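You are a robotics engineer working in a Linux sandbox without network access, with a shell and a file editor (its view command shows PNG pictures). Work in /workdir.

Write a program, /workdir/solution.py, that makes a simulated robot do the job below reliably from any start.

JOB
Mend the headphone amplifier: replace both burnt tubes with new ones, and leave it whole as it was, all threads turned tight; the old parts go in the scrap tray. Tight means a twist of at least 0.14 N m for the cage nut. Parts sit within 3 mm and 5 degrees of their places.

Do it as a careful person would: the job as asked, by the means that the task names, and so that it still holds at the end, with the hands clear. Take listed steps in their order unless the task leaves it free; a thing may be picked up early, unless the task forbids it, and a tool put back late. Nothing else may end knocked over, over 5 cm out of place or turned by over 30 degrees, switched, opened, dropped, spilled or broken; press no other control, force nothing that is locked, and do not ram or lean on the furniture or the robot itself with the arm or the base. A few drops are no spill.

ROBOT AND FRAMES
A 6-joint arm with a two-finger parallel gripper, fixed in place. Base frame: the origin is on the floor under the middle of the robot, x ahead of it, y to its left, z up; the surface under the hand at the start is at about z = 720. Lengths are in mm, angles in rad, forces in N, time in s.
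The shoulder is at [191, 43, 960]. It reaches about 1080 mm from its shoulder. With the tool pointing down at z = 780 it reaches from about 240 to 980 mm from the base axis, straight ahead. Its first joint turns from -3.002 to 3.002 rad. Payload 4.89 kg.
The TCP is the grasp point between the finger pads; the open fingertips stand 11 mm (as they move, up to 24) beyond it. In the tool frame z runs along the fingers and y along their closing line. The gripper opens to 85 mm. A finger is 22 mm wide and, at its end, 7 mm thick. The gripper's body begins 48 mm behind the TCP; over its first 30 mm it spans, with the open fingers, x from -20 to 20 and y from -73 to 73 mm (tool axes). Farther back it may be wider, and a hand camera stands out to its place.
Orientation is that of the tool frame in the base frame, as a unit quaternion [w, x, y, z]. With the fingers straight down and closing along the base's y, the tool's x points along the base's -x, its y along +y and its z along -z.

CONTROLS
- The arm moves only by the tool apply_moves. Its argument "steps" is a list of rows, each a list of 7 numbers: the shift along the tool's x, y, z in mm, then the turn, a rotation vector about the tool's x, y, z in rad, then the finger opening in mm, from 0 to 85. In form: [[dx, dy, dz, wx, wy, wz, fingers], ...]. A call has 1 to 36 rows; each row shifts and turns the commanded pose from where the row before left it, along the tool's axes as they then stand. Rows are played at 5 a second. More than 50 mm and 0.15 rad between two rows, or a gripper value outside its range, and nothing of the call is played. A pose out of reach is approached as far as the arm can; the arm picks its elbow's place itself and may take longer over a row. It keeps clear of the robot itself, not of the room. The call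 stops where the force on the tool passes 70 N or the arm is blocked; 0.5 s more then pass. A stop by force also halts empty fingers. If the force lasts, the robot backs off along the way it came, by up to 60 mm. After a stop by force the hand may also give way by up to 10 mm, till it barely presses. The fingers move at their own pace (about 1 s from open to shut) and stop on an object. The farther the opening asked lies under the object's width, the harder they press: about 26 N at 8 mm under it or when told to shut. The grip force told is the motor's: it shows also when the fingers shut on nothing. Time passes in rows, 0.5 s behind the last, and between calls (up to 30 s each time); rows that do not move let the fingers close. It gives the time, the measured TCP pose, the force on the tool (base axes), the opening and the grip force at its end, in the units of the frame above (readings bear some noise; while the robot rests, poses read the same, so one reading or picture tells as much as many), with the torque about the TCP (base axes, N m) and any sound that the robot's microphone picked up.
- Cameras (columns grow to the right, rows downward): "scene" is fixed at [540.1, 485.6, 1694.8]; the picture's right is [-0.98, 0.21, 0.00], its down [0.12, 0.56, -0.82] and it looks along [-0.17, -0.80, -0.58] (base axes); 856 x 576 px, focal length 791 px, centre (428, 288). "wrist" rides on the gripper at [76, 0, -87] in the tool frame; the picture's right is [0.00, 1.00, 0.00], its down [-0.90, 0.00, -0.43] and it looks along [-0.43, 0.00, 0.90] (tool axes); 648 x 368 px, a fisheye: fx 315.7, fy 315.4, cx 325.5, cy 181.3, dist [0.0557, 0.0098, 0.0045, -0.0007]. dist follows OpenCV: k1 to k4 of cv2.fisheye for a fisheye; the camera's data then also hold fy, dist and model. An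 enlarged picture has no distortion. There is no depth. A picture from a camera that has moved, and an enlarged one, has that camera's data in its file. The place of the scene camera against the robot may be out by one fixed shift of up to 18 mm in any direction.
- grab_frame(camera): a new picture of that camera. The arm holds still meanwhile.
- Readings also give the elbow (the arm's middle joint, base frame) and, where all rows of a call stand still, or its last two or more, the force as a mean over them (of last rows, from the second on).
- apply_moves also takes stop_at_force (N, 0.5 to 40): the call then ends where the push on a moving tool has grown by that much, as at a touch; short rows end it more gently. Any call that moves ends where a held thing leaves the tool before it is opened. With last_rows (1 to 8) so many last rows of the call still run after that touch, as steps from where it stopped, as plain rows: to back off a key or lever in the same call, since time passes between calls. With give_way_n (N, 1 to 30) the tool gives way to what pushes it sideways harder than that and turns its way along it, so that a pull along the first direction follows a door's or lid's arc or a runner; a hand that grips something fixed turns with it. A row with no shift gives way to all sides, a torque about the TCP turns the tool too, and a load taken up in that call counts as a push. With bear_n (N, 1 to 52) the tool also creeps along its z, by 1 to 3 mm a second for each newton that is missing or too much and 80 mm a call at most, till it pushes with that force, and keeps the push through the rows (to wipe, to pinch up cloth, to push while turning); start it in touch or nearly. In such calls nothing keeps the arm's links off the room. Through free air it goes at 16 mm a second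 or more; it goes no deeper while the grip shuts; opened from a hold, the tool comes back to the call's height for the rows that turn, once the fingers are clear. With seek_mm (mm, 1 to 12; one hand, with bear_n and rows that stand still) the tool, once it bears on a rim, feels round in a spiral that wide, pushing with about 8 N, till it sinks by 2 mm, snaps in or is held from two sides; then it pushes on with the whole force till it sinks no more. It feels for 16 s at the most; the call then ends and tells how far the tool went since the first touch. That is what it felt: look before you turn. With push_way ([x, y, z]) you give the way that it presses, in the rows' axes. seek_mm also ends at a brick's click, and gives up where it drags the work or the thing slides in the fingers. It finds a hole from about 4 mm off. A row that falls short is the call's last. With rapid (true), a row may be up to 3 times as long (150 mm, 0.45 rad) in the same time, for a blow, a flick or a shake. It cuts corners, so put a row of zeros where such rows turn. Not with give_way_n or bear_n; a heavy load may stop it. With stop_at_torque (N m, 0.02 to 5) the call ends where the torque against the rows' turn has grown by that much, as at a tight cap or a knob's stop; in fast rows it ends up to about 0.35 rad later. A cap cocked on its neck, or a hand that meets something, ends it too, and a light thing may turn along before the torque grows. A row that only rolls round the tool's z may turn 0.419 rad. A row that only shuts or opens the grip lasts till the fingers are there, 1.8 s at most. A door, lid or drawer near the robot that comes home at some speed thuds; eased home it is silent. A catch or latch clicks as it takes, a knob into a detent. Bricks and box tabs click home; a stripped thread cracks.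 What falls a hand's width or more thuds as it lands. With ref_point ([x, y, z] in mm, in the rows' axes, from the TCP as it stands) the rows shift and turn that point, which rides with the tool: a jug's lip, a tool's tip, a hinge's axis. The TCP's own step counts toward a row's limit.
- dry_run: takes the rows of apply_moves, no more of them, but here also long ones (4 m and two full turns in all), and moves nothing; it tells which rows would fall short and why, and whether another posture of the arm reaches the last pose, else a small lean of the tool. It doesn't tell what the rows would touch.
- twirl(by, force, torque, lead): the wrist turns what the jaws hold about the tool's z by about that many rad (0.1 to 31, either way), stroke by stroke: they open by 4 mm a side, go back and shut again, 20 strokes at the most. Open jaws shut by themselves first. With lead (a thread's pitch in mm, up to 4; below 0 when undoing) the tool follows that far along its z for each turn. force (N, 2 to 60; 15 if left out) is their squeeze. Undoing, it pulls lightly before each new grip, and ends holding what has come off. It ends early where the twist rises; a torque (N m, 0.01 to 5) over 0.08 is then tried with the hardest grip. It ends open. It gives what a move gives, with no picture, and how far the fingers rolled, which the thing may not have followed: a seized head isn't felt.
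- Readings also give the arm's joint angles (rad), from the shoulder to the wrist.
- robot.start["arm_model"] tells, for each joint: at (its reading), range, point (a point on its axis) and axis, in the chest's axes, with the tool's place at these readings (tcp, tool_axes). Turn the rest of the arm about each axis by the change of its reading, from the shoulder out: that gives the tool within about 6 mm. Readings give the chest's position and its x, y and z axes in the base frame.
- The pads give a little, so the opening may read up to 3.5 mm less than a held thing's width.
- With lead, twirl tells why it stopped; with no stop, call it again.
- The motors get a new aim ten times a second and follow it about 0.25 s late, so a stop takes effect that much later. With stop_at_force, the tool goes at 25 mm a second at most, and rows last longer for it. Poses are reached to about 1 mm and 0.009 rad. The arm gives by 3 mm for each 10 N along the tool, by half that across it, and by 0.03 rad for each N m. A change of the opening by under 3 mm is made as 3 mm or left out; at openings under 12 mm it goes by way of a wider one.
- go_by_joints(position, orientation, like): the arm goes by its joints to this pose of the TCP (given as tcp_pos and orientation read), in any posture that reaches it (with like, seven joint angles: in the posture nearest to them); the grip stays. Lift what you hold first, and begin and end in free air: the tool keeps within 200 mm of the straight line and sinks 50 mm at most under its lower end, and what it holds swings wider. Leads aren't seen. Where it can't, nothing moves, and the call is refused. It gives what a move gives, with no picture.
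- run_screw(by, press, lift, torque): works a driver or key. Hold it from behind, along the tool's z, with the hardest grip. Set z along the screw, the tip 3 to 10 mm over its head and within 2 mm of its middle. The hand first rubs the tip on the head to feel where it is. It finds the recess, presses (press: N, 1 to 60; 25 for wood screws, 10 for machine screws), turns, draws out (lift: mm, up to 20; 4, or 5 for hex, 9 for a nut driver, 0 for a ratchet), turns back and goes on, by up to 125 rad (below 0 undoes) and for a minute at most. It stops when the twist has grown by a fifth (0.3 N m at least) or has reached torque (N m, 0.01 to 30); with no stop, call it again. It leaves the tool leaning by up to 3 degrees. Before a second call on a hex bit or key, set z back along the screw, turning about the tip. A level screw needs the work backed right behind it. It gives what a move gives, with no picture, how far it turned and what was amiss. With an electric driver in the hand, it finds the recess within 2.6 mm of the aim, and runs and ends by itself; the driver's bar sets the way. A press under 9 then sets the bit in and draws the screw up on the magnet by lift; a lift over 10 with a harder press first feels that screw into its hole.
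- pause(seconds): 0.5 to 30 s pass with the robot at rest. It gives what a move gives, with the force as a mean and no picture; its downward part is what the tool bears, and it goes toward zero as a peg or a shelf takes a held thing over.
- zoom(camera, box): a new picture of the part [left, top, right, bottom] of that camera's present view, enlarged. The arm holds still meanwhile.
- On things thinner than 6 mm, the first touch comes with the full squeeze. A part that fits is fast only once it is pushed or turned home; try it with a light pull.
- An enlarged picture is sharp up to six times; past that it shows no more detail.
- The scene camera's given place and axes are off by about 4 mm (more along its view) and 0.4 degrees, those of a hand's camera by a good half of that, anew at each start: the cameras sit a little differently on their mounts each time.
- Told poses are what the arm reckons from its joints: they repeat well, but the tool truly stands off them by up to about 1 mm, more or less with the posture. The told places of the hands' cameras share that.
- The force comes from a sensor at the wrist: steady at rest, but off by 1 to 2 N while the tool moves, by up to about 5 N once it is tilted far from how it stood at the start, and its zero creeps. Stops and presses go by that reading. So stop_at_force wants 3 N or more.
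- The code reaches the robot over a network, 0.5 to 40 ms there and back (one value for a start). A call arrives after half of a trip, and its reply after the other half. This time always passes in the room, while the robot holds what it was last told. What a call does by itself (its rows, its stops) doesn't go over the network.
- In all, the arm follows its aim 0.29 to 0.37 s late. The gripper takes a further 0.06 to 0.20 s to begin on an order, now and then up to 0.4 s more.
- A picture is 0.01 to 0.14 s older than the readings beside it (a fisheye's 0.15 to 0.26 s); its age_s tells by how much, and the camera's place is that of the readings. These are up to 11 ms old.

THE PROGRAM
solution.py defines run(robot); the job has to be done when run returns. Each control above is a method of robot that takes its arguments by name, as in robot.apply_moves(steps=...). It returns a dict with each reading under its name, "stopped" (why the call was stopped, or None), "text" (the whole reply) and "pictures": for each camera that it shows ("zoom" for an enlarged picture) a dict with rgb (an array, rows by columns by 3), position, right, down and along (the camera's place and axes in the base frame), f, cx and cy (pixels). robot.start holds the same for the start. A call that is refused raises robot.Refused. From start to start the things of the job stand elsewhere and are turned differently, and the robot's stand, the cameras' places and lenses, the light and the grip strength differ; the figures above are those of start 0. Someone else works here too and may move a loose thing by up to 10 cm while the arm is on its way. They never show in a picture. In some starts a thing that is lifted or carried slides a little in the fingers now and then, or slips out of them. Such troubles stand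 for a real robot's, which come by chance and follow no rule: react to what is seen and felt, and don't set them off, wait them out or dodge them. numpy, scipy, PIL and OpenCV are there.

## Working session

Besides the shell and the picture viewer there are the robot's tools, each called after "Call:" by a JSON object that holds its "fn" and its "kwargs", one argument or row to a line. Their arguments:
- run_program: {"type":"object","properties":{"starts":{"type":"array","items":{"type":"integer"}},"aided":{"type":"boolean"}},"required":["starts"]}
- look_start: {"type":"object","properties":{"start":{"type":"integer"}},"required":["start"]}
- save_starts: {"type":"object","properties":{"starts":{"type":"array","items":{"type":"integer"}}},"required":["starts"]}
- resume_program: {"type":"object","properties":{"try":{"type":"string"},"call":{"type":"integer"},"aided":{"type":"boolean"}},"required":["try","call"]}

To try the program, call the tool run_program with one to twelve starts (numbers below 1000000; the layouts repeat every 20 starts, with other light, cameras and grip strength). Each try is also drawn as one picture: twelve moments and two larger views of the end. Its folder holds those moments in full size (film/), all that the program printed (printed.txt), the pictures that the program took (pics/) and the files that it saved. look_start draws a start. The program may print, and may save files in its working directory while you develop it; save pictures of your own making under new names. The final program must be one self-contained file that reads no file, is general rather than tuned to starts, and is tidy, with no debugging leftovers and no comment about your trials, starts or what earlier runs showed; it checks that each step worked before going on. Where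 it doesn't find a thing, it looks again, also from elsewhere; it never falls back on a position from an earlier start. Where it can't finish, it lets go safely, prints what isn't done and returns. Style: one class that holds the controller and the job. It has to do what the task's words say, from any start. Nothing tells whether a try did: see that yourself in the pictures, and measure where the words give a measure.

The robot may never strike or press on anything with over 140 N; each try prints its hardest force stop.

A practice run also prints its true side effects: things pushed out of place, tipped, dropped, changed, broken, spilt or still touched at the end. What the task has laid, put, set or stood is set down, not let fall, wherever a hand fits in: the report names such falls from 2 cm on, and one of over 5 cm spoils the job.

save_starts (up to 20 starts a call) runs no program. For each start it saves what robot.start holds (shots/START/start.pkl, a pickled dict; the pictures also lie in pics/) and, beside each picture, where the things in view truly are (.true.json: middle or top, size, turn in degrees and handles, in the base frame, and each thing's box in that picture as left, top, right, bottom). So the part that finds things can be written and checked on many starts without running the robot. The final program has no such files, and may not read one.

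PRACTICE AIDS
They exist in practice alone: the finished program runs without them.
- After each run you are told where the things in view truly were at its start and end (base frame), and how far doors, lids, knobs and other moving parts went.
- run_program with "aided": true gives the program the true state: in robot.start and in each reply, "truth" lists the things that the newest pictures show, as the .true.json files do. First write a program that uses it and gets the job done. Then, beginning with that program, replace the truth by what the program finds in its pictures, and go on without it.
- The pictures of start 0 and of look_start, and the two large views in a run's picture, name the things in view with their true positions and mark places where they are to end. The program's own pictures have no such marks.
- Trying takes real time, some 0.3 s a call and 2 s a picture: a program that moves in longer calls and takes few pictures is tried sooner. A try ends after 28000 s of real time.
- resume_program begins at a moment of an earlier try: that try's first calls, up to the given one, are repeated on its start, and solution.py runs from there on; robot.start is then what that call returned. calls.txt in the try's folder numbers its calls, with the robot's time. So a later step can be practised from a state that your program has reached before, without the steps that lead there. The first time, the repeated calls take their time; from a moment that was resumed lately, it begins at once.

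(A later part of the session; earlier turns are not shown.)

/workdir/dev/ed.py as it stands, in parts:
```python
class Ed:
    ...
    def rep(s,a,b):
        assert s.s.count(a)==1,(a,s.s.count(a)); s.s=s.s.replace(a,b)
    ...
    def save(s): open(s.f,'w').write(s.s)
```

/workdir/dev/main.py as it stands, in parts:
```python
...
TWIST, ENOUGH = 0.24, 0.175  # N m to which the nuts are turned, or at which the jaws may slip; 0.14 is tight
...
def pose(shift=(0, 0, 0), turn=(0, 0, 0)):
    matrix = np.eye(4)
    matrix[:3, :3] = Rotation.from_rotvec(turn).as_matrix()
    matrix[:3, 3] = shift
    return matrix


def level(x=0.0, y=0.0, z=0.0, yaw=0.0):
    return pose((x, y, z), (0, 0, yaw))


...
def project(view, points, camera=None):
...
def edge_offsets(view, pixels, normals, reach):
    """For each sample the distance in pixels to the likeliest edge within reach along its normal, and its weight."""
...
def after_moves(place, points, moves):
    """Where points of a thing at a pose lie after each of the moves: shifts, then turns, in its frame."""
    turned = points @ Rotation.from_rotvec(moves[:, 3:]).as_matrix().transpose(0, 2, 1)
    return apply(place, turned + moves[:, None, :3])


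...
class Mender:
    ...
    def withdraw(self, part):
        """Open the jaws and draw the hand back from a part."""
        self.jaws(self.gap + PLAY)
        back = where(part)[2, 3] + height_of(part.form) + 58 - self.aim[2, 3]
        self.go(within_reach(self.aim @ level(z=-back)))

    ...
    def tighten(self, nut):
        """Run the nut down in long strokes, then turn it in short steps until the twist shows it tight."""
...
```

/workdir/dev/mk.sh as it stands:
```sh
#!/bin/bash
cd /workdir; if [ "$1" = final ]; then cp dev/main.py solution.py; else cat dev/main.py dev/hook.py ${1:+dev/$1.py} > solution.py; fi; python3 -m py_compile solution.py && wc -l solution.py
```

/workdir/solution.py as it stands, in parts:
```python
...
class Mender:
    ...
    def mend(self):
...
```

```bash
cd /workdir && sed -n 1180,1470p dev/main.py; cat dev/hook.py
```

```text
    def set_down(self, holder, place):
        """Lower the held part until it stands at a place, and let it go."""
        part = self.held
        target = place @ inverse(part.local)
        self.go(self.above(target), within_reach(raised(target, 90)))
        if self.creep(raised(target, 22), 8):
            raise RuntimeError(f"the {part.name} met something on its way down")
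        touched = self.feel(-42, 4)
        if not touched or where(part)[2, 3] - place[2, 3] > 13:
            raise RuntimeError(f"the {part.name} did not come to stand")
        self.let_go(holder, level(*where(part)[:2, 3], place[2, 3], yaw_of(place)))

    def park(self):
        """Stand the held part on the table, having seen from above that its place is free."""
        place = self.parking()
        for _ in range(3):
            self.cross(place @ inverse(self.held.local))
            view = self.look()
            rows, columns = np.indices(CELLS)
            near = np.hypot(*(CORNER + CELL * np.dstack([columns, rows]) - place[:2, 3]).transpose(2, 0, 1)) < 170
            self.free &= ~(self.chart(view)[1] & near)
            before, place = place, self.parking()
            if apart(before, place) < 40:
                break
        self.set_down(None, place)

    def scrap(self):
        """Stand the held tube in the scrap tray."""
        def plan():
            options = [(abs(abs(y) - 35) + abs(x) + 3000 * any(
                apart(level(x, y), other.local) < 45 for other in self.family(self.tray)[1:]),
                self.tray.local @ level(x, y, 4, yaw)) for x in (-18, 0, 18) for y in (-50, -35, 0, 35, 50)
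                for yaw in turns(12)]
            return self.best_place(options) @ inverse(self.held.local)

        self.approach(self.tray, plan)
        self.set_down(self.tray, plan() @ self.held.local)

    def mount_part(self):
        """Put the held part on its seat in the amplifier. Where it lands beside it, look again and try round it."""
        part, amplifier = self.held, self.amplifier
        ways = 1 if part.turns < 3 else 24
        places = [amplifier.local @ part.seat @ level(yaw=yaw) for yaw in turns(ways)]
        wound_back = [200 * posture(place @ inverse(part.local)).roll * (part.form is NUT) for place in places]
        seat = inverse(amplifier.local) @ self.best_place(zip(wound_back, places))

        def target():
            return amplifier.local @ seat @ inverse(part.local)

        self.approach(amplifier, target)
        if part is self.cage:
            self.aim_at(part)
            self.settle(self.above(target()))
            if self.feel(target()[2, 3] + 36 - self.aim[2, 3], 8, step=5):
                raise RuntimeError("the cage met something on its way down")
        for offset in SEEK:
            self.go(raised(target(), 50 if part.form is TUBE else 36))
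            self.aim_at(part)
            self.settle(raised(pose((*offset, 0)) @ target(), 24))
            if self.lower_onto(part, seat):
                return
            self.feel(target()[2, 3] + 24 - self.aim[2, 3], 20, step=4)
        raise RuntimeError(f"the {part.name} does not go on")

    def aim_at(self, part):
        """Measure the held part and the amplifier under it in one picture."""
        amplifier = self.amplifier
        view = self.look_at(part, raised(where(part), -10))
        self.check_hold(view)
        self.hiding(view, *self.family(amplifier))
        place, share = measure(view, self.assembly(amplifier), amplifier.local, [3, 3, 0, 0, 0, 0], 0.8,
                               [1, 1, 0, 0, 0, 0.002])
        if share < 0.3:
            raise RuntimeError("the amplifier is not where it should be")
        if part.mate:
            mate = shifted(part.mate, part.seat[0, 3], 0, 0)
            closer, share = measure(self.hiding(view, amplifier), mate, place, [1.2, 1.2, 0, 0, 0, 0], 0.4)
            place = closer if share > 0.5 else place
        amplifier.local = place

    def lower_onto(self, part, seat):
        """Lower the held part onto its seat, make it fast and let it go; tells whether it went home."""
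        place = self.amplifier.local @ seat

        def height():
            return where(part)[2, 3] - place[2, 3]

        self.feel(-height() - 4, 4)
        if height() > part.touch + 2.5:
            self.feel(-height() - 4, 8)
        if height() > part.touch + 2.5:
            self.check_hold(self.look_at(part, where(part)))
        if height() > part.touch + 3.5:
            return False
        if part.form is NUT:
            return self.screw_on(part)
        if part.push and not self.press_home(part):
            return False
        self.let_go(self.amplifier, self.amplifier.local @ part.seat)
        return True

    def press_home(self, part):
        """Push until the part snaps in, or holds against a light pull."""
        for force in (part.push, part.push + 9):
            reply = self.feel(-force / 2 - 6, force, step=1.5)
            if reply and "snap" in str(reply.get("heard")) or self.feel(4, 3, step=1):
                return True
            self.feel(-8, 4)
        return False

    def recover(self, part):
        """Find a lost part; if it lies askew, on something or hemmed in, set it on the open table and look again."""
        if part.form is TUBE:
            raise RuntimeError(f"the {part.name} has fallen")
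        points = points_in(part.form.solids, 300)
        for _ in range(6):
            if self.held:
                self.park()
            part.local = self.locate_small(part) if part.turns > 2 else self.locate(part)
            if np.abs(apply(part.local, points[points[:, 2] == 0])[:, 2] - TABLE).max() < 3:
                part.local = level(*part.local[:2, 3], TABLE, yaw_of(part.local))
                if not self.hemmed_in(part):
                    return
            self.rescue(part)
        raise RuntimeError(f"the {part.name} could not be set straight")

    def best_hold(self, part, place):
        """The least awkward grip on a part that lies askew: its cost, the tool's pose and the jaws' opening."""
        options = []
        for (tips, width, cost), yaw in itertools.product(part.holds, turns(2)):
            tool = place @ tips @ level(z=finger_reach(width), yaw=yaw) @ DOWN
            if np.linalg.norm(posture(tool).lean) < 0.9:
                cost += sum(self.strain(tool @ level(z=-back), width + 9, part) for back in (0, 25))
                cost += sum(2000 for snag in self.snags if apart(snag, tool) < 8 and snag[:3, 2] @ tool[:3, 2] > 0.98)
                options.append((cost, tool, width + 9))
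        if not options:
            raise RuntimeError(f"the {part.name} lies so that it cannot be gripped")
        return min(options, key=lambda option: option[0])

    def rescue(self, part):
        """Take up a part however it lies. The burnt tubes go first if they hem it in."""
        cost, target, self.opening = self.best_hold(part, part.local)
        if part is self.retainer and cost > 2000 and self.burnt[-1].holder is self.amplifier and (
                part.local[2, 3] < TABLE + 85):
            for tube in self.burnt:
                self.move(tube, self.scrap)
            return
        self.cross(target @ level(z=-70))
        self.go(within_reach(target @ level(z=-70)))
        if not self.creep(target @ level(z=-25), 6):
            self.creep(target, 6, step=3)
        width = self.opening - 9
        if np.linalg.norm(self.tool[:3, 3] - target[:3, 3]) < 7:
            if part.turns > 2:
                self.feel(-4, 3, step=0.8)
            self.jaws(0)
        if abs(self.gap - width) > 3:
            self.snags.append(target)
            raise RuntimeError(f"the jaws did not get hold of the {part.name}")
        self.take_up(part, part.local, 100)

    # ------------------------------------------------------------ threads

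    def regrip(self, nut, way, height):
        """Open the jaws, roll back by whole flats, centre them at a height over the nut's seat and shut them."""
        self.jaws(nut.opening - 2)
        self.play(self.rolling(-way * FACE * ((ROLL + way * self.roll) // FACE)) + [self.row()])
        miss = apply(inverse(self.tool), where(nut)[:3, 3] + (nut.grip + height) * UP)
        if np.linalg.norm(miss) > 0.9:
            self.play([[*miss, 0, 0, 0, self.opening]])
        self.shut_on(nut)

    def unscrew(self, nut):
        """Turn the nut off stroke by stroke, until a light pull lifts it."""
        height = 0.0
        for _ in range(13):
            self.regrip(nut, -1, height)
            stroke = ROLL + self.roll
            self.play(self.rolling(-stroke, PITCH))
            height += PITCH * stroke / (2 * np.pi)
            if not self.feel(6, 4, step=1):
                return
        raise RuntimeError("the cage nut does not come off")

    def screw_on(self, nut):
        """Start the nut on its stud and turn it tight; tells whether the thread caught."""
        self.play(self.rolling(ROLL - self.roll, PITCH, 0.3), bear_n=4)
        caught = self.feel(5, 3.5, step=1)
        if not caught:
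            self.feel(10, 10)
            return False
        self.held, nut.holder, nut.local = None, self.amplifier, nut.seat
        self.tighten(nut)
        self.withdraw(nut)
        return True

    def tighten(self, nut):
        """Run the nut down in long strokes, then turn it in short steps until the twist shows it tight."""
        height, zeros, twists, snug = nut.touch - PITCH, [], [0.0], 0
        for _ in range(60):
            if not zeros or self.roll > ROLL - 0.15:
                self.regrip(nut, 1, height)
                height = max(height - PITCH * (ROLL - self.roll) / (2 * np.pi), 0)
                zeros.append(self.twist)
            if snug:
                self.play(self.rolling(0.07) + [self.row()] * 2)
                twists.append(self.twist - np.median(zeros))
                if twists[-1] > TWIST or np.greater(twists, ENOUGH).sum() >= 3:
                    return
                snug = 4 if twists[-1] > 0.06 else snug - 1
            else:
                stopped = self.play(self.rolling(ROLL - self.roll, PITCH), stop_at_torque=0.08)["stopped"]
                snug = 4 if stopped or self.twist - np.median(zeros) > 0.06 else 0
        raise RuntimeError("the cage nut does not come tight")

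    # ------------------------------------------------------------ the job

    def persist(self, step, tries=4):
        """Do a step; after a mishap, get the hand clear and do it again."""
        for attempt in range(tries):
            try:
                if attempt:
                    self.draw_back()
                return step()
            except RuntimeError:
                if attempt == tries - 1:
                    raise

    def draw_back(self):
        """Ease the hand out of wherever it is."""
        if not self.held:
            self.jaws(min(max(self.gap + 12, 32), 85))
        rise = min(self.above(self.aim)[2, 3] - self.aim[2, 3] + 2, 130)
        with contextlib.suppress(RuntimeError):
            self.creep(within_reach(self.aim @ level(z=-rise)), 30)

    def move(self, part, put):
        """Take a part from wherever it is, put it somewhere and see that it is there."""
        def step():
            try:
                if part.lost:
                    self.recover(part)
                    part.lost = False
                if self.held is not part:
                    self.pick(part)
                put()
                if part.holder is not self.tray:
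                    self.inspect(part)
            except RuntimeError:
                if self.held is not part and (part.turns < 3 or part.holder is None):
                    part.holder, part.local, part.lost = None, where(part), True
                raise
        if part.holder is not self.tray:
            self.persist(step, 8)

    def mend(self):
        steps = ([("take off a cage nut", nut, self.park) for nut in self.nuts]
                 + [("take off the cage", self.cage, self.park)]
                 + [("take off a cap", cap, self.park) for cap in self.caps]
                 + [("take off the retainer", self.retainer, self.park)]
                 + [("scrap a burnt tube", tube, self.scrap) for tube in self.burnt]
                 + [("fit a new tube", tube, self.mount_part) for tube in self.new]
                 + [("refit the retainer", self.retainer, self.mount_part)]
                 + [("refit a cap", cap, self.mount_part) for cap in self.caps]
                 + [("refit the cage", self.cage, self.mount_part)]
                 + [("tighten a cage nut", nut, self.mount_part) for nut in self.nuts])
        try:
            self.persist(self.survey, 2)
            self.persist(self.calibrate)
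            while steps:
                self.move(*steps[0][1:])
                steps.pop(0)
        except (RuntimeError, self.robot.Refused) as mishap:
            print(f"Stopped: {mishap}. Not done: {', '.join(step[0] for step in steps)}.")
        self.retire()

    def retire(self):
        """Put down what is still held and take the hand away."""
        try:
            self.draw_back()
            if self.held:
                self.persist(self.park)
            self.go(within_reach(raised(self.above(self.aim), 100)))
        except (RuntimeError, self.robot.Refused) as mishap:
            print(f"The hand could not be cleared: {mishap}.")


def run(robot):
    Mender(robot).mend()


# ======== dev hook ========
import time as _time, pickle as _pickle, traceback as _tb
_LOG=open('log.txt','w'); _S=SimpleNamespace(m=None,n=0,t=0,truth=[],pic=0,depth=0,last={},seen={})
np.set_printoptions(precision=2,suppress=True,linewidth=200)
def _log(*a): print(f'{_S.n:4d} {_S.t:6.1f}'+' '*_S.depth,*a,file=_LOG,flush=True)
def _p(P): return '(%.1f %.1f %.1f y%.1f t%.1f)'%(*P[:3,3],np.degrees(yaw_of(P)),np.degrees(np.arccos(min(1,abs(P[2,2])))))
class _Spy:
    def __init__(s,r): s.r=r; s.start=r.start; s.Refused=r.Refused
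    def __getattr__(s,name):
        def f(**k):
            try: r=getattr(s.r,name)(**k)
            except s.r.Refused as e: _log('REFUSED',name,str(e)[:300],k); raise
            _S.n+=1; _S.t=r.get('time_s',_S.t)
            if 'truth' in r:
                _S.truth=r['truth']
                for t in r['truth']:
                    if t['name']=='scrap tray' and 'top' in t: t['centre']=t['top'][:2]+[734.]; t['tilt']=0; t['foot_top_z']=[]
                    if t['name'] in('headphone amplifier','tube stand','scrap tray','amplifier leaflet') and 'centre' in t:
                        o=_S.seen.get(t['name'])
                        if o is not None and np.linalg.norm(np.array(o)-t['centre'])>2.1: _log('MOVED',t['name'],o,t['centre'],t['yaw'])
                        if o is None or np.linalg.norm(np.array(o)-t['centre'])>2.1: _S.seen[t['name']]=t['centre']
            if 'tcp_pos' in r:
                _log('.',len(k.get('steps',[])),{a:b for a,b in k.items() if a!='steps'} or '',r['tcp_pos'],'F',r['force'],'Tz',r['torque'][2],'g',r['finger_gap'],'j7',r['joint angles'][-1],(r['stopped'] or '')[8:75],r.get('heard') or '')
                if any(a.startswith('out of reach') for a in r): _log('REACH',[(a,b) for a,b in r.items() if a.startswith('out of')],r['joint angles'])
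                if r['stopped'] and 'as much as was asked' not in r['stopped'] and 'amount asked' not in r['stopped']: _log('STOP',r['stopped'],'|',r['text'][-200:].replace('\n',' / '))
            else:
                _S.pic=_S.n; _S.picture=list(r['pictures'].values())[0]
            return r
        return f
def _wrap(name):
    f=getattr(Mender,name)
    def g(self,*a,**k):
        _log('>',name,*[x.name if hasattr(x,'name') else _p(x) if isinstance(x,np.ndarray) and x.shape==(4,4) else '' for x in a]); _S.depth+=1
        try: r=f(self,*a,**k)
        except RuntimeError as e:
            if not hasattr(e,'told'): e.told=1; _log('MISHAP',e); _truth(None)
            raise
        finally: _S.depth-=1
        if name in('confirm','search','check_hold','lower_onto','press_home'): _log('<',name,r)
        if name=='settle': _log('< miss',level(yaw=-posture(a[0]).bearing)[:3,:3]@(self.tool[:3,3]-a[0][:3,3]))
        if name=='check_hold': _log('  hold',_p(self.held.local)); _truth(self.held)
        if name.startswith('locate'):
            _log('LOCATED',a[0].name,apply(r,(0,0,height_of(a[0].form)/2)),_p(r),'amp',apply(inverse(self.amplifier.local),apply(r,(0,0,height_of(a[0].form)/2))),*[(t['centre'],t['yaw'],t['tilt']) for t in _S.truth if t['name'].endswith(a[0].name) and 'centre' in t and (a[0].turns<3 or np.linalg.norm(t['centre'][:2]-r[:2,3])<50)],'axis',r[:3,2])
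        if name=='tighten': _log('TIGHT',self.twist)
        if name=='calibrate': _log('  mount',self.mount[:3,3],np.degrees(turn_of(self.mount)))
        if name in('withdraw',): _truth(None,self.tool)
        return r
    setattr(Mender,name,g)
def _truth(item,near=None):
    for t in _S.truth:
        if 'centre' not in t: continue
        P=where(item) if item else near
        if (P is None and t['name'] not in('amplifier leaflet',) and 'shirt' not in t['name']) or (P is not None and np.linalg.norm(P[:2,3]-t['centre'][:2])<10):
            _log('  T',t['name'],t['centre'],t['yaw'],t['tilt'],t['foot_top_z'],*(['est',_p(P)] if item else []))
for _n in('survey','calibrate','pick','reach_for','withdraw','tighten','park','scrap','mount_part','aim_at','lower_onto','press_home','unscrew','screw_on','set_down','find','search','confirm','check_hold','settle','draw_back','retire','recover','tip_up','rescue','locate','locate_small','inspect'):
    if hasattr(Mender,_n): _wrap(_n)
_look=Mender.look
def _look2(self,*a,**k):
    v=_look(self,*a,**k); v.n=_S.n; v.rgb=np.ascontiguousarray(_S.picture['rgb'][:,:,::-1]); v.draw=v.rgb.copy()
    d={a:b for a,b in _S.picture.items() if a!='rgb'}
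    st=dict(pic=d,tool=self.tool,gap=self.gap,mount=self.mount,green=self.green,truth=_S.truth,opening=self.opening,roll=self.roll,
        things=[(t.name,None if t.holder is None else 'hand' if t.holder is self.hand else [u is t.holder for u in self.things].index(True),t.local,getattr(t,'lost',False)) for t in self.things],free=np.packbits(self.free),room=np.clip(self.off_clutter,0,255).astype(np.uint8))
    _pickle.dump(st,open(f'v{v.n:04d}.pkl','wb')); cv2.imwrite(f'v{v.n:04d}.jpg',v.rgb,[cv2.IMWRITE_JPEG_QUALITY,96]); return v
Mender.look=_look2
_fit=fit_edges
def fit_edges(views,form,place,slack,start=None):
    P,q=_fit(views,form,place,slack,start); d=inverse(place)@P; view=views[-1]
    p,px,n,sc=visible_edges(view,form,P)
    _log(f'fit v{view.n} n{len(p)} q{q:.2f}',_p(P),'d',d[:3,3],np.degrees(turn_of(d)),'col %.2f'%colour_match(view,form,P) if form.spots else '')
    return P,q
_rs=resting
def resting(*a):
    global _log
    l=_log; _log=lambda *a:0
    try: r=_rs(*a)
    finally: _log=l
    _log('RESTING share %.2f'%r[0],r[1][:3,3],r[1][:3,2]); return r
_bh=Mender.best_hold
def _bh2(self,part,place):
    c,T,w=_bh(self,part,place)
    if self.held: return c,T,w
    g=inverse(part.local)@T; _log('HOLD',(g@level(z=finger_reach(w-9)))[:3,3].round(),posture(g).lean[:2],w,'lean %.2f cost %.0f'%(np.linalg.norm(posture(T).lean),c)); return c,T,w
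Mender.best_hold=_bh2
_solve=solve_mount
def solve_mount(*a):
    r=_solve(*a); _log('misfit %.2f'%r[2],_p(r[1])); return r
def run(robot):
    t0=_time.time()
    try: Mender(_Spy(robot)).mend()
    except Exception: _log(_tb.format_exc()); print(_tb.format_exc()[-400:])
    _log('END real',_time.time()-t0)
```

```bash
cd /workdir && cp dev/main.py dev/main_020.py && cat dev/ed.py && cat > /tmp/e50.py <<'EOF'
import sys; sys.path.insert(0,'/workdir/dev')
from ed import Ed
e=Ed()
e.rep('''        pixels, ahead = (project(view, after_moves(place, edges[:, :3] + step * edges[:, 3:], moves)) for step in (0, 1))
''','''        pixels = project(view, after_moves(place, edges[:, :3], moves))
        ahead = project(view, after_moves(place, edges[:, :3] + edges[:, 3:], moves))
''')
e.rep('''                terms.append((*edge_offsets(view, pixels, normals, limit), limit, (shifts * normals).sum(-1).T / nudges))
''','''                slopes = (shifts * normals).sum(-1).T / nudges
                terms.append((*edge_offsets(view, pixels, normals, limit), limit, slopes))
''')
e.rep('''    rests += [(pose((0, -width / 2, 11.5), (-np.pi / 2, 0, 0)) @ level(yaw=np.pi / 2), (-0.8, -0.4, 0, 0.4), (0, 1, 1, 1))]
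''','''    lying = pose((0, -width / 2, 11.5), (-np.pi / 2, 0, 0)) @ level(yaw=np.pi / 2)
    rests.append((lying, (-0.8, -0.4, 0, 0.4), (0, 1, 1, 1)))
''')
e.rep('''    (middle @ pose(turn=(roll, lean, 0)) @ level(z=-0.4 * width * abs(roll)), width, cost + 150 * abs(lean) + 2500 * abs(roll))
    for x in (-70, -52, -26, 0, 26, 52, 70) for lean in (-0.5, -0.25, 0, 0.25, 0.5) for roll in (-0.3, -0.15, 0, 0.15, 0.3)
''','''    (middle @ pose(turn=(roll, lean, 0)) @ level(z=-0.4 * width * abs(roll)), width,
     cost + 150 * abs(lean) + 2500 * abs(roll))
    for x in (-70, -52, -26, 0, 26, 52, 70) for lean in (-0.5, -0.25, 0, 0.25, 0.5)
    for roll in (-0.3, -0.15, 0, 0.15, 0.3)
''')
e.rep('''        self.tighten(nut)
        self.withdraw(nut)
''','''        nut.twist = self.tighten(nut)
        self.withdraw(nut)
''')
e.rep('''        """Run the nut down in long strokes, then turn it in short steps until the twist shows it tight."""
''','''        """Run the nut down in long strokes, then turn it in short steps until it is tight; gives the twist it took."""
''')
e.rep('''                if twists[-1] > TWIST or np.greater(twists, ENOUGH).sum() >= 3:
                    return
''','''                if twists[-1] > TWIST or np.greater(twists, ENOUGH).sum() >= 3:
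                    return max(twists)
''')
e.save()
EOF
python3 /tmp/e50.py; awk 'length>120{print FILENAME": "FNR": "length}' dev/main.py; ls start0/pics; ls runs
```

```text
class Ed:
    def __init__(s,f='/workdir/dev/main.py'): s.f=f; s.s=open(f).read()
    def rep(s,a,b):
        assert s.s.count(a)==1,(a,s.s.count(a)); s.s=s.s.replace(a,b)
    def fn(s,name,text,indent='    '):
        """replace a whole def"""
        import re
        m=re.search(r'^%sdef %s\(.*?(?=^%s(def |# ---|@)|^\S|\Z)'%(indent,name,indent),s.s,re.S|re.M) if indent else re.search(r'^def %s\(.*?\n(?=\n\n|\Z)'%name,s.s,re.S|re.M)
        assert m,name
        old=m.group(0); tail=old[len(old.rstrip('\n')):]
        s.s=s.s[:m.start()]+(text.strip('\n')+tail if text.strip() else '')+s.s[m.end():]
    def save(s): open(s.f,'w').write(s.s)
000_scene.json
000_scene.png
000_wrist.json
000_wrist.png
002_start19
003_start19
004_start19
005_start19
006_start0
006_start11
006_start2
006_start3
006_start4
006_start7
007_start19
007_start39
007_start59
007_start79
008_start1
008_start10
008_start12
008_start13
008_start14
008_start15
008_start5
008_start6
008_start8
008_start9
009_start0
009_start10
009_start13
009_start2
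010_start10
010_start15
010_start21
010_start23
010_start24
010_start25
010_start26
010_start27
010_start28
010_start29
010_start31
010_start37
011_start0
011_start1
011_start12
011_start14
011_start2
011_start3
011_start4
011_start5
011_start6
011_start7
011_start8
011_start9
012_start3
013_start3
014_start0
014_start1
014_start12
014_start14
014_start2
014_start3
014_start4
014_start5
014_start6
014_start7
014_start8
014_start9
015_start0
015_start12
015_start2
015_start3
015_start5
015_start8
015_start9
016_start12
016_start5
016_start8
016_start9
017_start40
017_start41
017_start42
017_start43
017_start44
017_start45
017_start46
017_start47
017_start48
017_start49
017_start50
017_start51
018_start0
018_start12
018_start13
018_start14
018_start15
018_start19
019_start0
019_start12
019_start13
019_start14
019_start15
019_start19
020_start1
020_start13
020_start14
020_start16
020_start18
020_start3
```

View /workdir/start0/pics/000_scene.png

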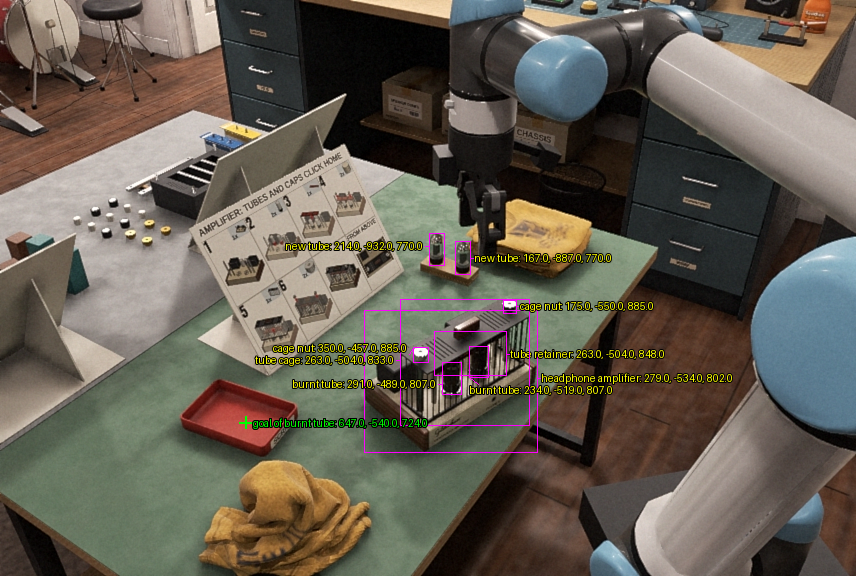

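```bash
cd /workdir && cat > /tmp/e51.py <<'EOF'
import sys; sys.path.insert(0,'/workdir/dev')
from ed import Ed
e=Ed()
e.rep('''                steps.pop(0)
        except (RuntimeError, self.robot.Refused) as mishap:
            print(f"Stopped:''','''                steps.pop(0)
            print("Done. The cage nuts took {:.2f} and {:.2f} N m.".format(*(nut.twist for nut in self.nuts)))
        except (RuntimeError, self.robot.Refused) as mishap:
            print(f"Stopped:''')
e.rep('''            except RuntimeError:
                if attempt == tries - 1:
                    raise
''','''            except RuntimeError as mishap:
                if attempt == tries - 1:
                    raise
                print(f"Trying again: {mishap}.")
''')
e.rep('''    def mend(self):
        steps =''','''    def mend(self):
        """Do the whole job in the leaflet's order, and tell how it ended."""
        steps =''')
e.save()
EOF
python3 /tmp/e51.py; dev/mk.sh final; python3 -m pyflakes solution.py 2>&1 | head; awk 'length>120{print FNR}' solution.py
```

```text
1477 solution.py
python3.13: No module named pyflakes
```

Call:
{"fn": "run_program", "kwargs": {
  "starts": [52,53,54,55,56,57,58,99,60,61,62,63],
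  "aided": false
}}

```text
start 52: the program ran to its end; ended at 953 s after 499 calls; force stops 0; side effects: none; picture: runs/021_start52/film.png
truly, at the start (base frame, mm): headphone amplifier middle [455.0, 381.0, 802.0], turned -47.0 degrees; tube cage middle [430.0, 358.0, 833.0], turned -47.0 degrees; new tube middle [646.0, 422.0, 770.0], turned -40.0 degrees; new tube middle [688.0, 472.0, 770.0], turned -40.0 degrees; cage nut middle [362.0, 430.0, 885.0], turned -47.0 degrees; cage nut middle [498.0, 286.0, 885.0], turned -47.0 degrees; scrap tray top [292.0, 855.0, 724.0], turned -31.0 degrees; folded tour t-shirt middle [723.0, 240.0, 772.0], turned -45.0 degrees; folded tour t-shirt middle [719.0, 238.0, 751.0], turned -44.0 degrees; folded tour t-shirt middle [723.0, 235.0, 730.0], turned -46.0 degrees
truly, at the end (base frame, mm): headphone amplifier middle [455.0, 381.0, 802.0], turned -47.0 degrees; tube cage middle [431.0, 358.0, 833.0], turned -47.0 degrees; new tube middle [452.0, 335.0, 807.0], turned -32.0 degrees; cage nut middle [362.0, 430.0, 885.0], turned 151.0 degrees; cage nut middle [498.0, 286.0, 885.0], turned -150.0 degrees; burnt tube middle [274.0, 826.0, 764.0], turned -30.0 degrees; burnt tube middle [311.0, 887.0, 764.0], turned 59.0 degrees; scrap tray top [292.0, 855.0, 724.0], turned -31.0 degrees; folded tour t-shirt middle [723.0, 240.0, 772.0], turned -45.0 degrees; folded tour t-shirt middle [719.0, 238.0, 751.0], turned -44.0 degrees; folded tour t-shirt middle [723.0, 235.0, 730.0], turned -46.0 degrees; tube stand middle [667.0, 447.0, 730.0], turned -40.0 degrees
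Trying again: the retainer slipped out of the fingers.
Done. The cage nuts took 0.28 and 0.26 N m.

start 53: the program ran to its end; ended at 877 s after 476 calls; force stops 0; side effects: none; picture: runs/021_start53/film.png
truly, at the start (base frame, mm): headphone amplifier middle [459.0, -408.0, 802.0], turned -167.0 degrees; tube retainer middle [452.0, -375.0, 848.0], turned -167.0 degrees; tube cage middle [452.0, -375.0, 833.0], turned -167.0 degrees; new tube middle [344.0, -720.0, 770.0], turned -128.0 degrees; new tube middle [396.0, -761.0, 770.0], turned -128.0 degrees; cage nut middle [548.0, -353.0, 885.0], turned -167.0 degrees; cage nut middle [355.0, -396.0, 885.0], turned -167.0 degrees; burnt tube middle [483.0, -368.0, 807.0], turned -167.0 degrees; burnt tube middle [421.0, -382.0, 807.0], turned -167.0 degrees; scrap tray top [773.0, -326.0, 724.0], turned -134.0 degrees
truly, at the end (base frame, mm): headphone amplifier middle [459.0, -408.0, 802.0], turned -168.0 degrees; tube retainer middle [451.0, -375.0, 848.0], turned -168.0 degrees; tube cage middle [451.0, -375.0, 833.0], turned -168.0 degrees; new tube middle [483.0, -368.0, 807.0], turned -33.0 degrees; new tube middle [421.0, -381.0, 807.0], turned -93.0 degrees; cage nut middle [549.0, -353.0, 885.0], turned 149.0 degrees; cage nut middle [355.0, -395.0, 885.0], turned 163.0 degrees; burnt tube middle [746.0, -305.0, 764.0], turned -132.0 degrees; burnt tube middle [797.0, -352.0, 764.0], turned 166.0 degrees; scrap tray top [773.0, -326.0, 724.0], turned -134.0 degrees
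Trying again: the retainer is not where it should be.
Done. The cage nuts took 0.27 and 0.25 N m.

start 54: the program ran to its end; ended at 865 s after 449 calls; force stops 0; side effects: none; picture: runs/021_start54/film.png
truly, at the start (base frame, mm): headphone amplifier middle [509.0, 474.0, 802.0], turned -74.0 degrees; tube retainer middle [477.0, 464.0, 848.0], turned -74.0 degrees; tube cage middle [477.0, 464.0, 833.0], turned -74.0 degrees; new tube middle [691.0, 310.0, 770.0], turned -47.0 degrees; new tube middle [740.0, 355.0, 770.0], turned -47.0 degrees; cage nut middle [449.0, 559.0, 885.0], turned -74.0 degrees; cage nut middle [504.0, 369.0, 885.0], turned -74.0 degrees; burnt tube middle [468.0, 495.0, 807.0], turned -74.0 degrees; burnt tube middle [485.0, 433.0, 807.0], turned -74.0 degrees; scrap tray top [299.0, 734.0, 724.0], turned -73.0 degrees; folded tour t-shirt middle [758.0, 134.0, 772.0], turned -45.0 degrees; tube stand middle [715.0, 333.0, 730.0], turned -47.0 degrees
truly, at the end (base frame, mm): headphone amplifier middle [509.0, 474.0, 802.0], turned -74.0 degrees; tube retainer middle [476.0, 464.0, 848.0], turned -74.0 degrees; tube cage middle [477.0, 465.0, 833.0], turned -74.0 degrees; new tube middle [467.0, 495.0, 807.0], turned 61.0 degrees; new tube middle [485.0, 434.0, 807.0], turned 16.0 degrees; cage nut middle [449.0, 559.0, 885.0], turned -27.0 degrees; cage nut middle [504.0, 369.0, 885.0], turned 124.0 degrees; burnt tube middle [267.0, 724.0, 764.0], turned -43.0 degrees; burnt tube middle [332.0, 745.0, 764.0], turned -13.0 degrees; scrap tray top [299.0, 734.0, 724.0], turned -73.0 degrees; tube stand middle [715.0, 333.0, 730.0], turned -47.0 degrees; amplifier leaflet middle [691.0,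 654.0, 853.0], turned -45.0 degrees; folded tour t-shirt middle [758.0, 134.0, 772.0], turned -45.0 degrees
Done. The cage nuts took 0.29 and 0.28 N m.

start 55: the program ran to its end; ended at 834 s after 456 calls; force stops 0; side effects: none; picture: runs/021_start55/film.png
truly, at the start (base frame, mm): headphone amplifier middle [452.0, 557.0, 802.0], turned -22.0 degrees; tube retainer middle [439.0, 526.0, 848.0], turned -22.0 degrees; tube cage middle [439.0, 526.0, 833.0], turned -22.0 degrees; new tube middle [654.0, 427.0, 770.0], turned -54.0 degrees; new tube middle [707.0, 466.0, 770.0], turned -54.0 degrees; cage nut middle [347.0, 563.0, 885.0], turned -22.0 degrees; cage nut middle [530.0, 488.0, 885.0], turned -22.0 degrees; burnt tube middle [409.0, 538.0, 807.0], turned -22.0 degrees; burnt tube middle [468.0, 514.0, 807.0], turned -22.0 degrees; scrap tray top [302.0, 865.0, 724.0], turned -56.0 degrees
truly, at the end (base frame, mm): headphone amplifier middle [452.0, 557.0, 802.0], turned -22.0 degrees; tube retainer middle [439.0, 526.0, 848.0], turned -22.0 degrees; tube cage middle [439.0, 526.0, 833.0], turned -22.0 degrees; new tube middle [409.0, 538.0, 807.0], turned -67.0 degrees; new tube middle [468.0, 514.0, 807.0], turned -127.0 degrees; cage nut middle [347.0, 563.0, 885.0], turned 25.0 degrees; cage nut middle [530.0, 488.0, 885.0], turned 174.0 degrees; burnt tube middle [277.0, 843.0, 764.0], turned -56.0 degrees; burnt tube middle [334.0, 884.0, 764.0], turned 35.0 degrees; scrap tray top [302.0, 865.0, 724.0], turned -56.0 degrees; tube stand middle [680.0, 446.0, 730.0], turned -54.0 degrees; amplifier leaflet middle [629.0, 762.0, 853.0], turned -46.0 degrees; folded tour t-shirt middle [723.0, 240.0,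 772.0], turned -45.0 degrees; folded tour t-shirt middle [719.0, 238.0, 751.0], turned -44.0 degrees
Done. The cage nuts took 0.29 and 0.34 N m.

start 56: the program ran to its end; ended at 865 s after 464 calls; force stops 0; side effects: none; picture: runs/021_start56/film.png
truly, at the start (base frame, mm): headphone amplifier middle [776.0, -4.0, 802.0], turned -127.0 degrees; tube retainer middle [749.0, 16.0, 848.0], turned -127.0 degrees; tube cage middle [749.0, 16.0, 833.0], turned -127.0 degrees; new tube middle [823.0, -265.0, 770.0], turned -87.0 degrees; new tube middle [889.0, -261.0, 770.0], turned -87.0 degrees; cage nut middle [809.0, 95.0, 885.0], turned -127.0 degrees; cage nut middle [689.0, -62.0, 885.0], turned -127.0 degrees; burnt tube middle [730.0, -9.0, 807.0], turned -127.0 degrees; scrap tray top [875.0, 325.0, 724.0], turned -116.0 degrees; tour t-shirt middle [670.0, 462.0, 757.0], its own corners (two of the hem, then the upper outer ends) [[660.0, 378.0, 722.0], [643.0, 470.0, 722.0], [771.0, 479.0, 721.0], [595.0, 405.0, 721.0]], the middle of its top edge [739.0, 550.0, 727.0], 17% lying open
truly, at the end (base frame, mm): headphone amplifier middle [776.0, -4.0, 802.0], turned -127.0 degrees; tube cage middle [749.0, 16.0, 833.0], turned -127.0 degrees; new tube middle [730.0, -9.0, 807.0], turned -52.0 degrees; cage nut middle [809.0, 95.0, 885.0], turned -120.0 degrees; cage nut middle [689.0, -62.0, 885.0], turned 85.0 degrees; burnt tube middle [844.0, 340.0, 764.0], turned -116.0 degrees; burnt tube middle [900.0, 293.0, 764.0], turned -86.0 degrees; scrap tray top [875.0, 325.0, 724.0], turned -116.0 degrees; tube stand middle [856.0, -262.0, 730.0], turned -86.0 degrees; amplifier leaflet middle [1064.0, -4.0,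 853.0], turned -92.0 degrees
Done. The cage nuts took 0.25 and 0.24 N m.

start 57: the program ran to its end; ended at 948 s after 494 calls; force stops 0; side effects: none; picture: runs/021_start57/film.png
truly, at the start (base frame, mm): headphone amplifier middle [393.0, 542.0, 802.0], turned -36.0 degrees; tube cage middle [373.0, 514.0, 833.0], turned -36.0 degrees; new tube middle [750.0, 385.0, 770.0], turned -35.0 degrees; new tube middle [789.0, 439.0, 770.0], turned -35.0 degrees; cage nut middle [293.0, 573.0, 885.0], turned -36.0 degrees; cage nut middle [452.0, 455.0, 885.0], turned -36.0 degrees; burnt tube middle [347.0, 533.0, 807.0], turned -36.0 degrees; burnt tube middle [399.0, 495.0, 807.0], turned -36.0 degrees; scrap tray top [460.0, 851.0, 724.0], turned -43.0 degrees
truly, at the end (base frame, mm): headphone amplifier middle [392.0, 542.0, 802.0], turned -37.0 degrees; tube retainer middle [372.0, 514.0, 848.0], turned -36.0 degrees; tube cage middle [372.0, 515.0, 833.0], turned -37.0 degrees; new tube middle [346.0, 533.0, 807.0], turned -82.0 degrees; new tube middle [398.0, 495.0, 807.0], turned -98.0 degrees; cage nut middle [293.0, 573.0, 885.0], turned 22.0 degrees; cage nut middle [452.0, 455.0, 885.0], turned -118.0 degrees; burnt tube middle [434.0, 823.0, 764.0], turned -73.0 degrees; burnt tube middle [484.0, 875.0, 764.0], turned 17.0 degrees; scrap tray top [460.0, 851.0, 724.0], turned -43.0 degrees
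Trying again: the retainer slipped out of the fingers.
Trying again: the cap is not where it should be.
Done. The cage nuts took 0.23 and 0.27 N m.

start 58: the program ran to its end; ended at 837 s after 454 calls; force stops 0; side effects: none; picture: runs/021_start58/film.png
truly, at the start (base frame, mm): headphone amplifier middle [542.0, -376.0, 802.0], turned 164.0 degrees; tube retainer middle [551.0, -343.0, 848.0], turned 164.0 degrees; tube cage middle [551.0, -343.0, 833.0], turned 164.0 degrees; new tube middle [386.0, -623.0, 770.0], turned -139.0 degrees; new tube middle [429.0, -673.0, 770.0], turned -139.0 degrees; retainer cap middle [618.0, -362.0, 860.0], turned 164.0 degrees; retainer cap middle [484.0, -324.0, 860.0], turned 164.0 degrees; cage nut middle [646.0, -370.0, 885.0], turned 164.0 degrees; cage nut middle [456.0, -316.0, 885.0], turned 164.0 degrees; burnt tube middle [582.0, -352.0, 807.0], turned 164.0 degrees; burnt tube middle [520.0, -334.0, 807.0], turned 164.0 degrees; scrap tray top [769.0, -205.0, 724.0], turned -119.0 degrees; folded tour t-shirt middle [205.0, -687.0, 772.0], turned -135.0 degrees; tube stand middle [408.0, -648.0, 730.0], turned -139.0 degrees; folded tour t-shirt middle [203.0, -683.0, 751.0], turned -134.0 degrees
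truly, at the end (base frame, mm): headphone amplifier middle [542.0, -375.0, 802.0], turned 164.0 degrees; tube retainer middle [551.0, -342.0, 848.0], turned 164.0 degrees; tube cage middle [551.0, -344.0, 833.0], turned 164.0 degrees; new tube middle [582.0, -351.0, 807.0], turned -60.0 degrees; new tube middle [520.0, -334.0, 807.0], turned -120.0 degrees; retainer cap middle [618.0, -362.0, 860.0], turned -179.0 degrees; retainer cap middle [484.0, -324.0, 860.0], turned 169.0 degrees; cage nut middle [646.0, -369.0, 885.0], turned -119.0 degrees; cage nut middle [456.0, -316.0, 885.0], turned 177.0 degrees; burnt tube middle [798.0, -223.0, 764.0], turned -179.0 degrees; burnt tube middle [738.0, -190.0, 764.0], turned -179.0 degrees; scrap tray top [769.0, -205.0, 724.0], turned -119.0 degrees
Done. The cage nuts took 0.28 and 0.25 N m.

start 99: the program ran to its end; ended at 853 s after 462 calls; force stops 0; side effects: none; picture: runs/021_start99/film.png
truly, at the start (base frame, mm): headphone amplifier middle [679.0, 49.0, 802.0], turned -74.0 degrees; tube retainer middle [646.0, 39.0, 848.0], turned -74.0 degrees; tube cage middle [646.0, 39.0, 833.0], turned -74.0 degrees; new tube middle [740.0, -256.0, 770.0], turned -92.0 degrees; new tube middle [806.0, -258.0, 770.0], turned -92.0 degrees; cage nut middle [620.0, 135.0, 885.0], turned -74.0 degrees; cage nut middle [673.0, -56.0, 885.0], turned -74.0 degrees; burnt tube middle [638.0, 70.0, 807.0], turned -74.0 degrees; burnt tube middle [655.0, 9.0, 807.0], turned -74.0 degrees; scrap tray top [768.0, 290.0, 724.0], turned -86.0 degrees; folded tour t-shirt middle [681.0, -441.0, 772.0], turned -90.0 degrees; folded tour t-shirt middle [677.0, -439.0, 751.0], turned -89.0 degrees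; folded tour t-shirt middle [677.0, -445.0, 730.0], turned -91.0 degrees
truly, at the end (base frame, mm): headphone amplifier middle [679.0, 48.0, 802.0], turned -74.0 degrees; tube cage middle [646.0, 40.0, 833.0], turned -74.0 degrees; new tube middle [655.0, 8.0, 807.0], turned -14.0 degrees; new tube middle [637.0, 70.0, 807.0], turned 16.0 degrees; cage nut middle [619.0, 135.0, 885.0], turned -111.0 degrees; cage nut middle [673.0, -56.0, 885.0], turned 81.0 degrees; burnt tube middle [735.0, 286.0, 764.0], turned -56.0 degrees; burnt tube middle [805.0, 291.0, 764.0], turned -146.0 degrees; scrap tray top [768.0, 290.0, 724.0], turned -86.0 degrees; tube stand middle [773.0, -257.0, 730.0], turned -92.0 degrees; amplifier leaflet middle [994.0, -1.0, 853.0], turned -92.0 degrees
Done. The cage nuts took 0.24 and 0.25 N m.

start 60: the program ran to its end; ended at 1313 s after 633 calls; force stops 0; side effects: none; picture: runs/021_start60/film.png
truly, at the start (base frame, mm): headphone amplifier middle [278.0, -534.0, 802.0], turned -152.0 degrees; tube cage middle [262.0, -504.0, 833.0], turned -152.0 degrees; new tube middle [166.0, -887.0, 770.0], turned -133.0 degrees; new tube middle [214.0, -932.0, 770.0], turned -133.0 degrees; cage nut middle [350.0, -457.0, 885.0], turned -152.0 degrees; cage nut middle [175.0, -550.0, 885.0], turned -152.0 degrees; burnt tube middle [291.0, -489.0, 807.0], turned -152.0 degrees; burnt tube middle [234.0, -519.0, 807.0], turned -152.0 degrees; scrap tray top [647.0, -540.0, 724.0], turned -126.0 degrees
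truly, at the end (base frame, mm): headphone amplifier middle [278.0, -533.0, 802.0], turned -152.0 degrees; tube cage middle [262.0, -503.0, 833.0], turned -152.0 degrees; new tube middle [290.0, -488.0, 807.0], turned 163.0 degrees; new tube middle [234.0, -518.0, 807.0], turned 147.0 degrees; cage nut middle [350.0, -457.0, 885.0], turned 171.0 degrees; cage nut middle [175.0, -550.0, 885.0], turned 154.0 degrees; burnt tube middle [620.0, -515.0, 764.0], turned -126.0 degrees; burnt tube middle [673.0, -558.0, 764.0], turned -66.0 degrees; scrap tray top [647.0, -540.0, 724.0], turned -126.0 degrees
Trying again: the cap slipped out of the fingers.
Done. The cage nuts took 0.29 and 0.31 N m.

start 61: the program ran to its end; ended at 861 s after 454 calls; force stops 0; side effects: none; picture: runs/021_start61/film.png
truly, at the start (base frame, mm): headphone amplifier middle [393.0, 425.0, 802.0], turned -37.0 degrees; tube retainer middle [373.0, 398.0, 848.0], turned -37.0 degrees; tube cage middle [373.0, 398.0, 833.0], turned -37.0 degrees; new tube middle [622.0, 384.0, 770.0], turned -41.0 degrees; new tube middle [665.0, 434.0, 770.0], turned -41.0 degrees; cage nut middle [294.0, 458.0, 885.0], turned -37.0 degrees; cage nut middle [452.0, 338.0, 885.0], turned -37.0 degrees; burnt tube middle [347.0, 418.0, 807.0], turned -37.0 degrees; burnt tube middle [398.0, 379.0, 807.0], turned -37.0 degrees; scrap tray top [294.0, 865.0, 724.0], turned -20.0 degrees
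truly, at the end (base frame, mm): headphone amplifier middle [393.0, 425.0, 802.0], turned -37.0 degrees; tube retainer middle [372.0, 398.0, 848.0], turned -37.0 degrees; tube cage middle [373.0, 398.0, 833.0], turned -38.0 degrees; new tube middle [347.0, 417.0, 807.0], turned 98.0 degrees; new tube middle [398.0, 379.0, 807.0], turned -105.0 degrees; cage nut middle [294.0, 458.0, 885.0], turned -31.0 degrees; cage nut middle [451.0, 338.0, 885.0], turned -12.0 degrees; burnt tube middle [282.0, 830.0, 764.0], turned -79.0 degrees; burnt tube middle [288.0, 901.0, 764.0], turned 40.0 degrees; scrap tray top [294.0, 865.0, 724.0], turned -20.0 degrees; tube stand middle [643.0, 408.0, 730.0], turned -41.0 degrees; folded tour t-shirt middle [687.0, 205.0, 772.0], turned -45.0 degrees; folded tour t-shirt middle [683.0, 203.0, 751.0], turned -44.0 degrees; folded tour t-shirt middle [688.0, 199.0, 730.0], turned -46.0 degrees
Done. The cage nuts took 0.24 and 0.23 N m.

start 62: the program ran to its end; ended at 959 s after 507 calls; force stops 0; side effects: none; picture: runs/021_start62/film.png
truly, at the start (base frame, mm): headphone amplifier middle [655.0, 544.0, 802.0], turned -73.0 degrees; tube cage middle [622.0, 535.0, 833.0], turned -73.0 degrees; new tube middle [836.0, 389.0, 770.0], turned -44.0 degrees; new tube middle [882.0, 436.0, 770.0], turned -44.0 degrees; cage nut middle [594.0, 629.0, 885.0], turned -73.0 degrees; cage nut middle [651.0, 440.0, 885.0], turned -73.0 degrees; burnt tube middle [613.0, 565.0, 807.0], turned -73.0 degrees; burnt tube middle [631.0, 504.0, 807.0], turned -73.0 degrees; scrap tray top [455.0, 840.0, 724.0], turned -44.0 degrees
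truly, at the end (base frame, mm): headphone amplifier middle [655.0, 544.0, 802.0], turned -73.0 degrees; tube cage middle [623.0, 534.0, 833.0], turned -73.0 degrees; cage nut middle [594.0, 629.0, 885.0], turned -42.0 degrees; cage nut middle [651.0, 440.0, 885.0], turned 124.0 degrees; burnt tube middle [431.0, 814.0, 764.0], turned -43.0 degrees; burnt tube middle [493.0, 851.0, 764.0], turned 17.0 degrees; scrap tray top [455.0, 840.0, 724.0], turned -44.0 degrees; tube stand middle [859.0, 412.0, 730.0], turned -44.0 degrees; amplifier leaflet middle [850.0, 724.0, 853.0], turned -49.0 degrees; folded tour t-shirt middle [899.0, 205.0, 772.0], turned -45.0 degrees
Trying again: the cap slipped out of the fingers.
Trying again: the retainer slipped out of the fingers.
Done. The cage nuts took 0.29 and 0.29 N m.

start 63: the program ran to its end; ended at 902 s after 477 calls; force stops 0; side effects: none; picture: runs/021_start63/film.png
truly, at the start (base frame, mm): headphone amplifier middle [315.0, -528.0, 802.0], turned -129.0 degrees; tube retainer middle [289.0, -507.0, 848.0], turned -129.0 degrees; tube cage middle [289.0, -507.0, 833.0], turned -129.0 degrees; new tube middle [102.0, -548.0, 770.0], turned 162.0 degrees; new tube middle [81.0, -611.0, 770.0], turned 162.0 degrees; cage nut middle [351.0, -430.0, 885.0], turned -129.0 degrees; cage nut middle [227.0, -584.0, 885.0], turned -129.0 degrees; burnt tube middle [309.0, -482.0, 807.0], turned -129.0 degrees; burnt tube middle [269.0, -532.0, 807.0], turned -129.0 degrees; scrap tray top [597.0, -574.0, 724.0], turned -159.0 degrees
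truly, at the end (base frame, mm): headphone amplifier middle [315.0, -528.0, 802.0], turned -129.0 degrees; tube retainer middle [289.0, -507.0, 848.0], turned -129.0 degrees; tube cage middle [289.0, -507.0, 833.0], turned -129.0 degrees; new tube middle [269.0, -532.0, 807.0], turned -174.0 degrees; new tube middle [309.0, -482.0, 807.0], turned 156.0 degrees; cage nut middle [351.0, -430.0, 885.0], turned -141.0 degrees; cage nut middle [226.0, -584.0, 885.0], turned 158.0 degrees; burnt tube middle [583.0, -539.0, 764.0], turned -99.0 degrees; burnt tube middle [608.0, -605.0, 764.0], turned -99.0 degrees; scrap tray top [597.0, -574.0, 724.0], turned -159.0 degrees; amplifier leaflet middle [296.0, -804.0, 853.0], turned -179.0 degrees; tube stand middle [92.0, -579.0, 730.0], turned 162.0 degrees; folded tour t-shirt middle [-91.0, -481.0, 772.0], turned -180.0 degrees
Done. The cage nuts took 0.25 and 0.28 N m.
```

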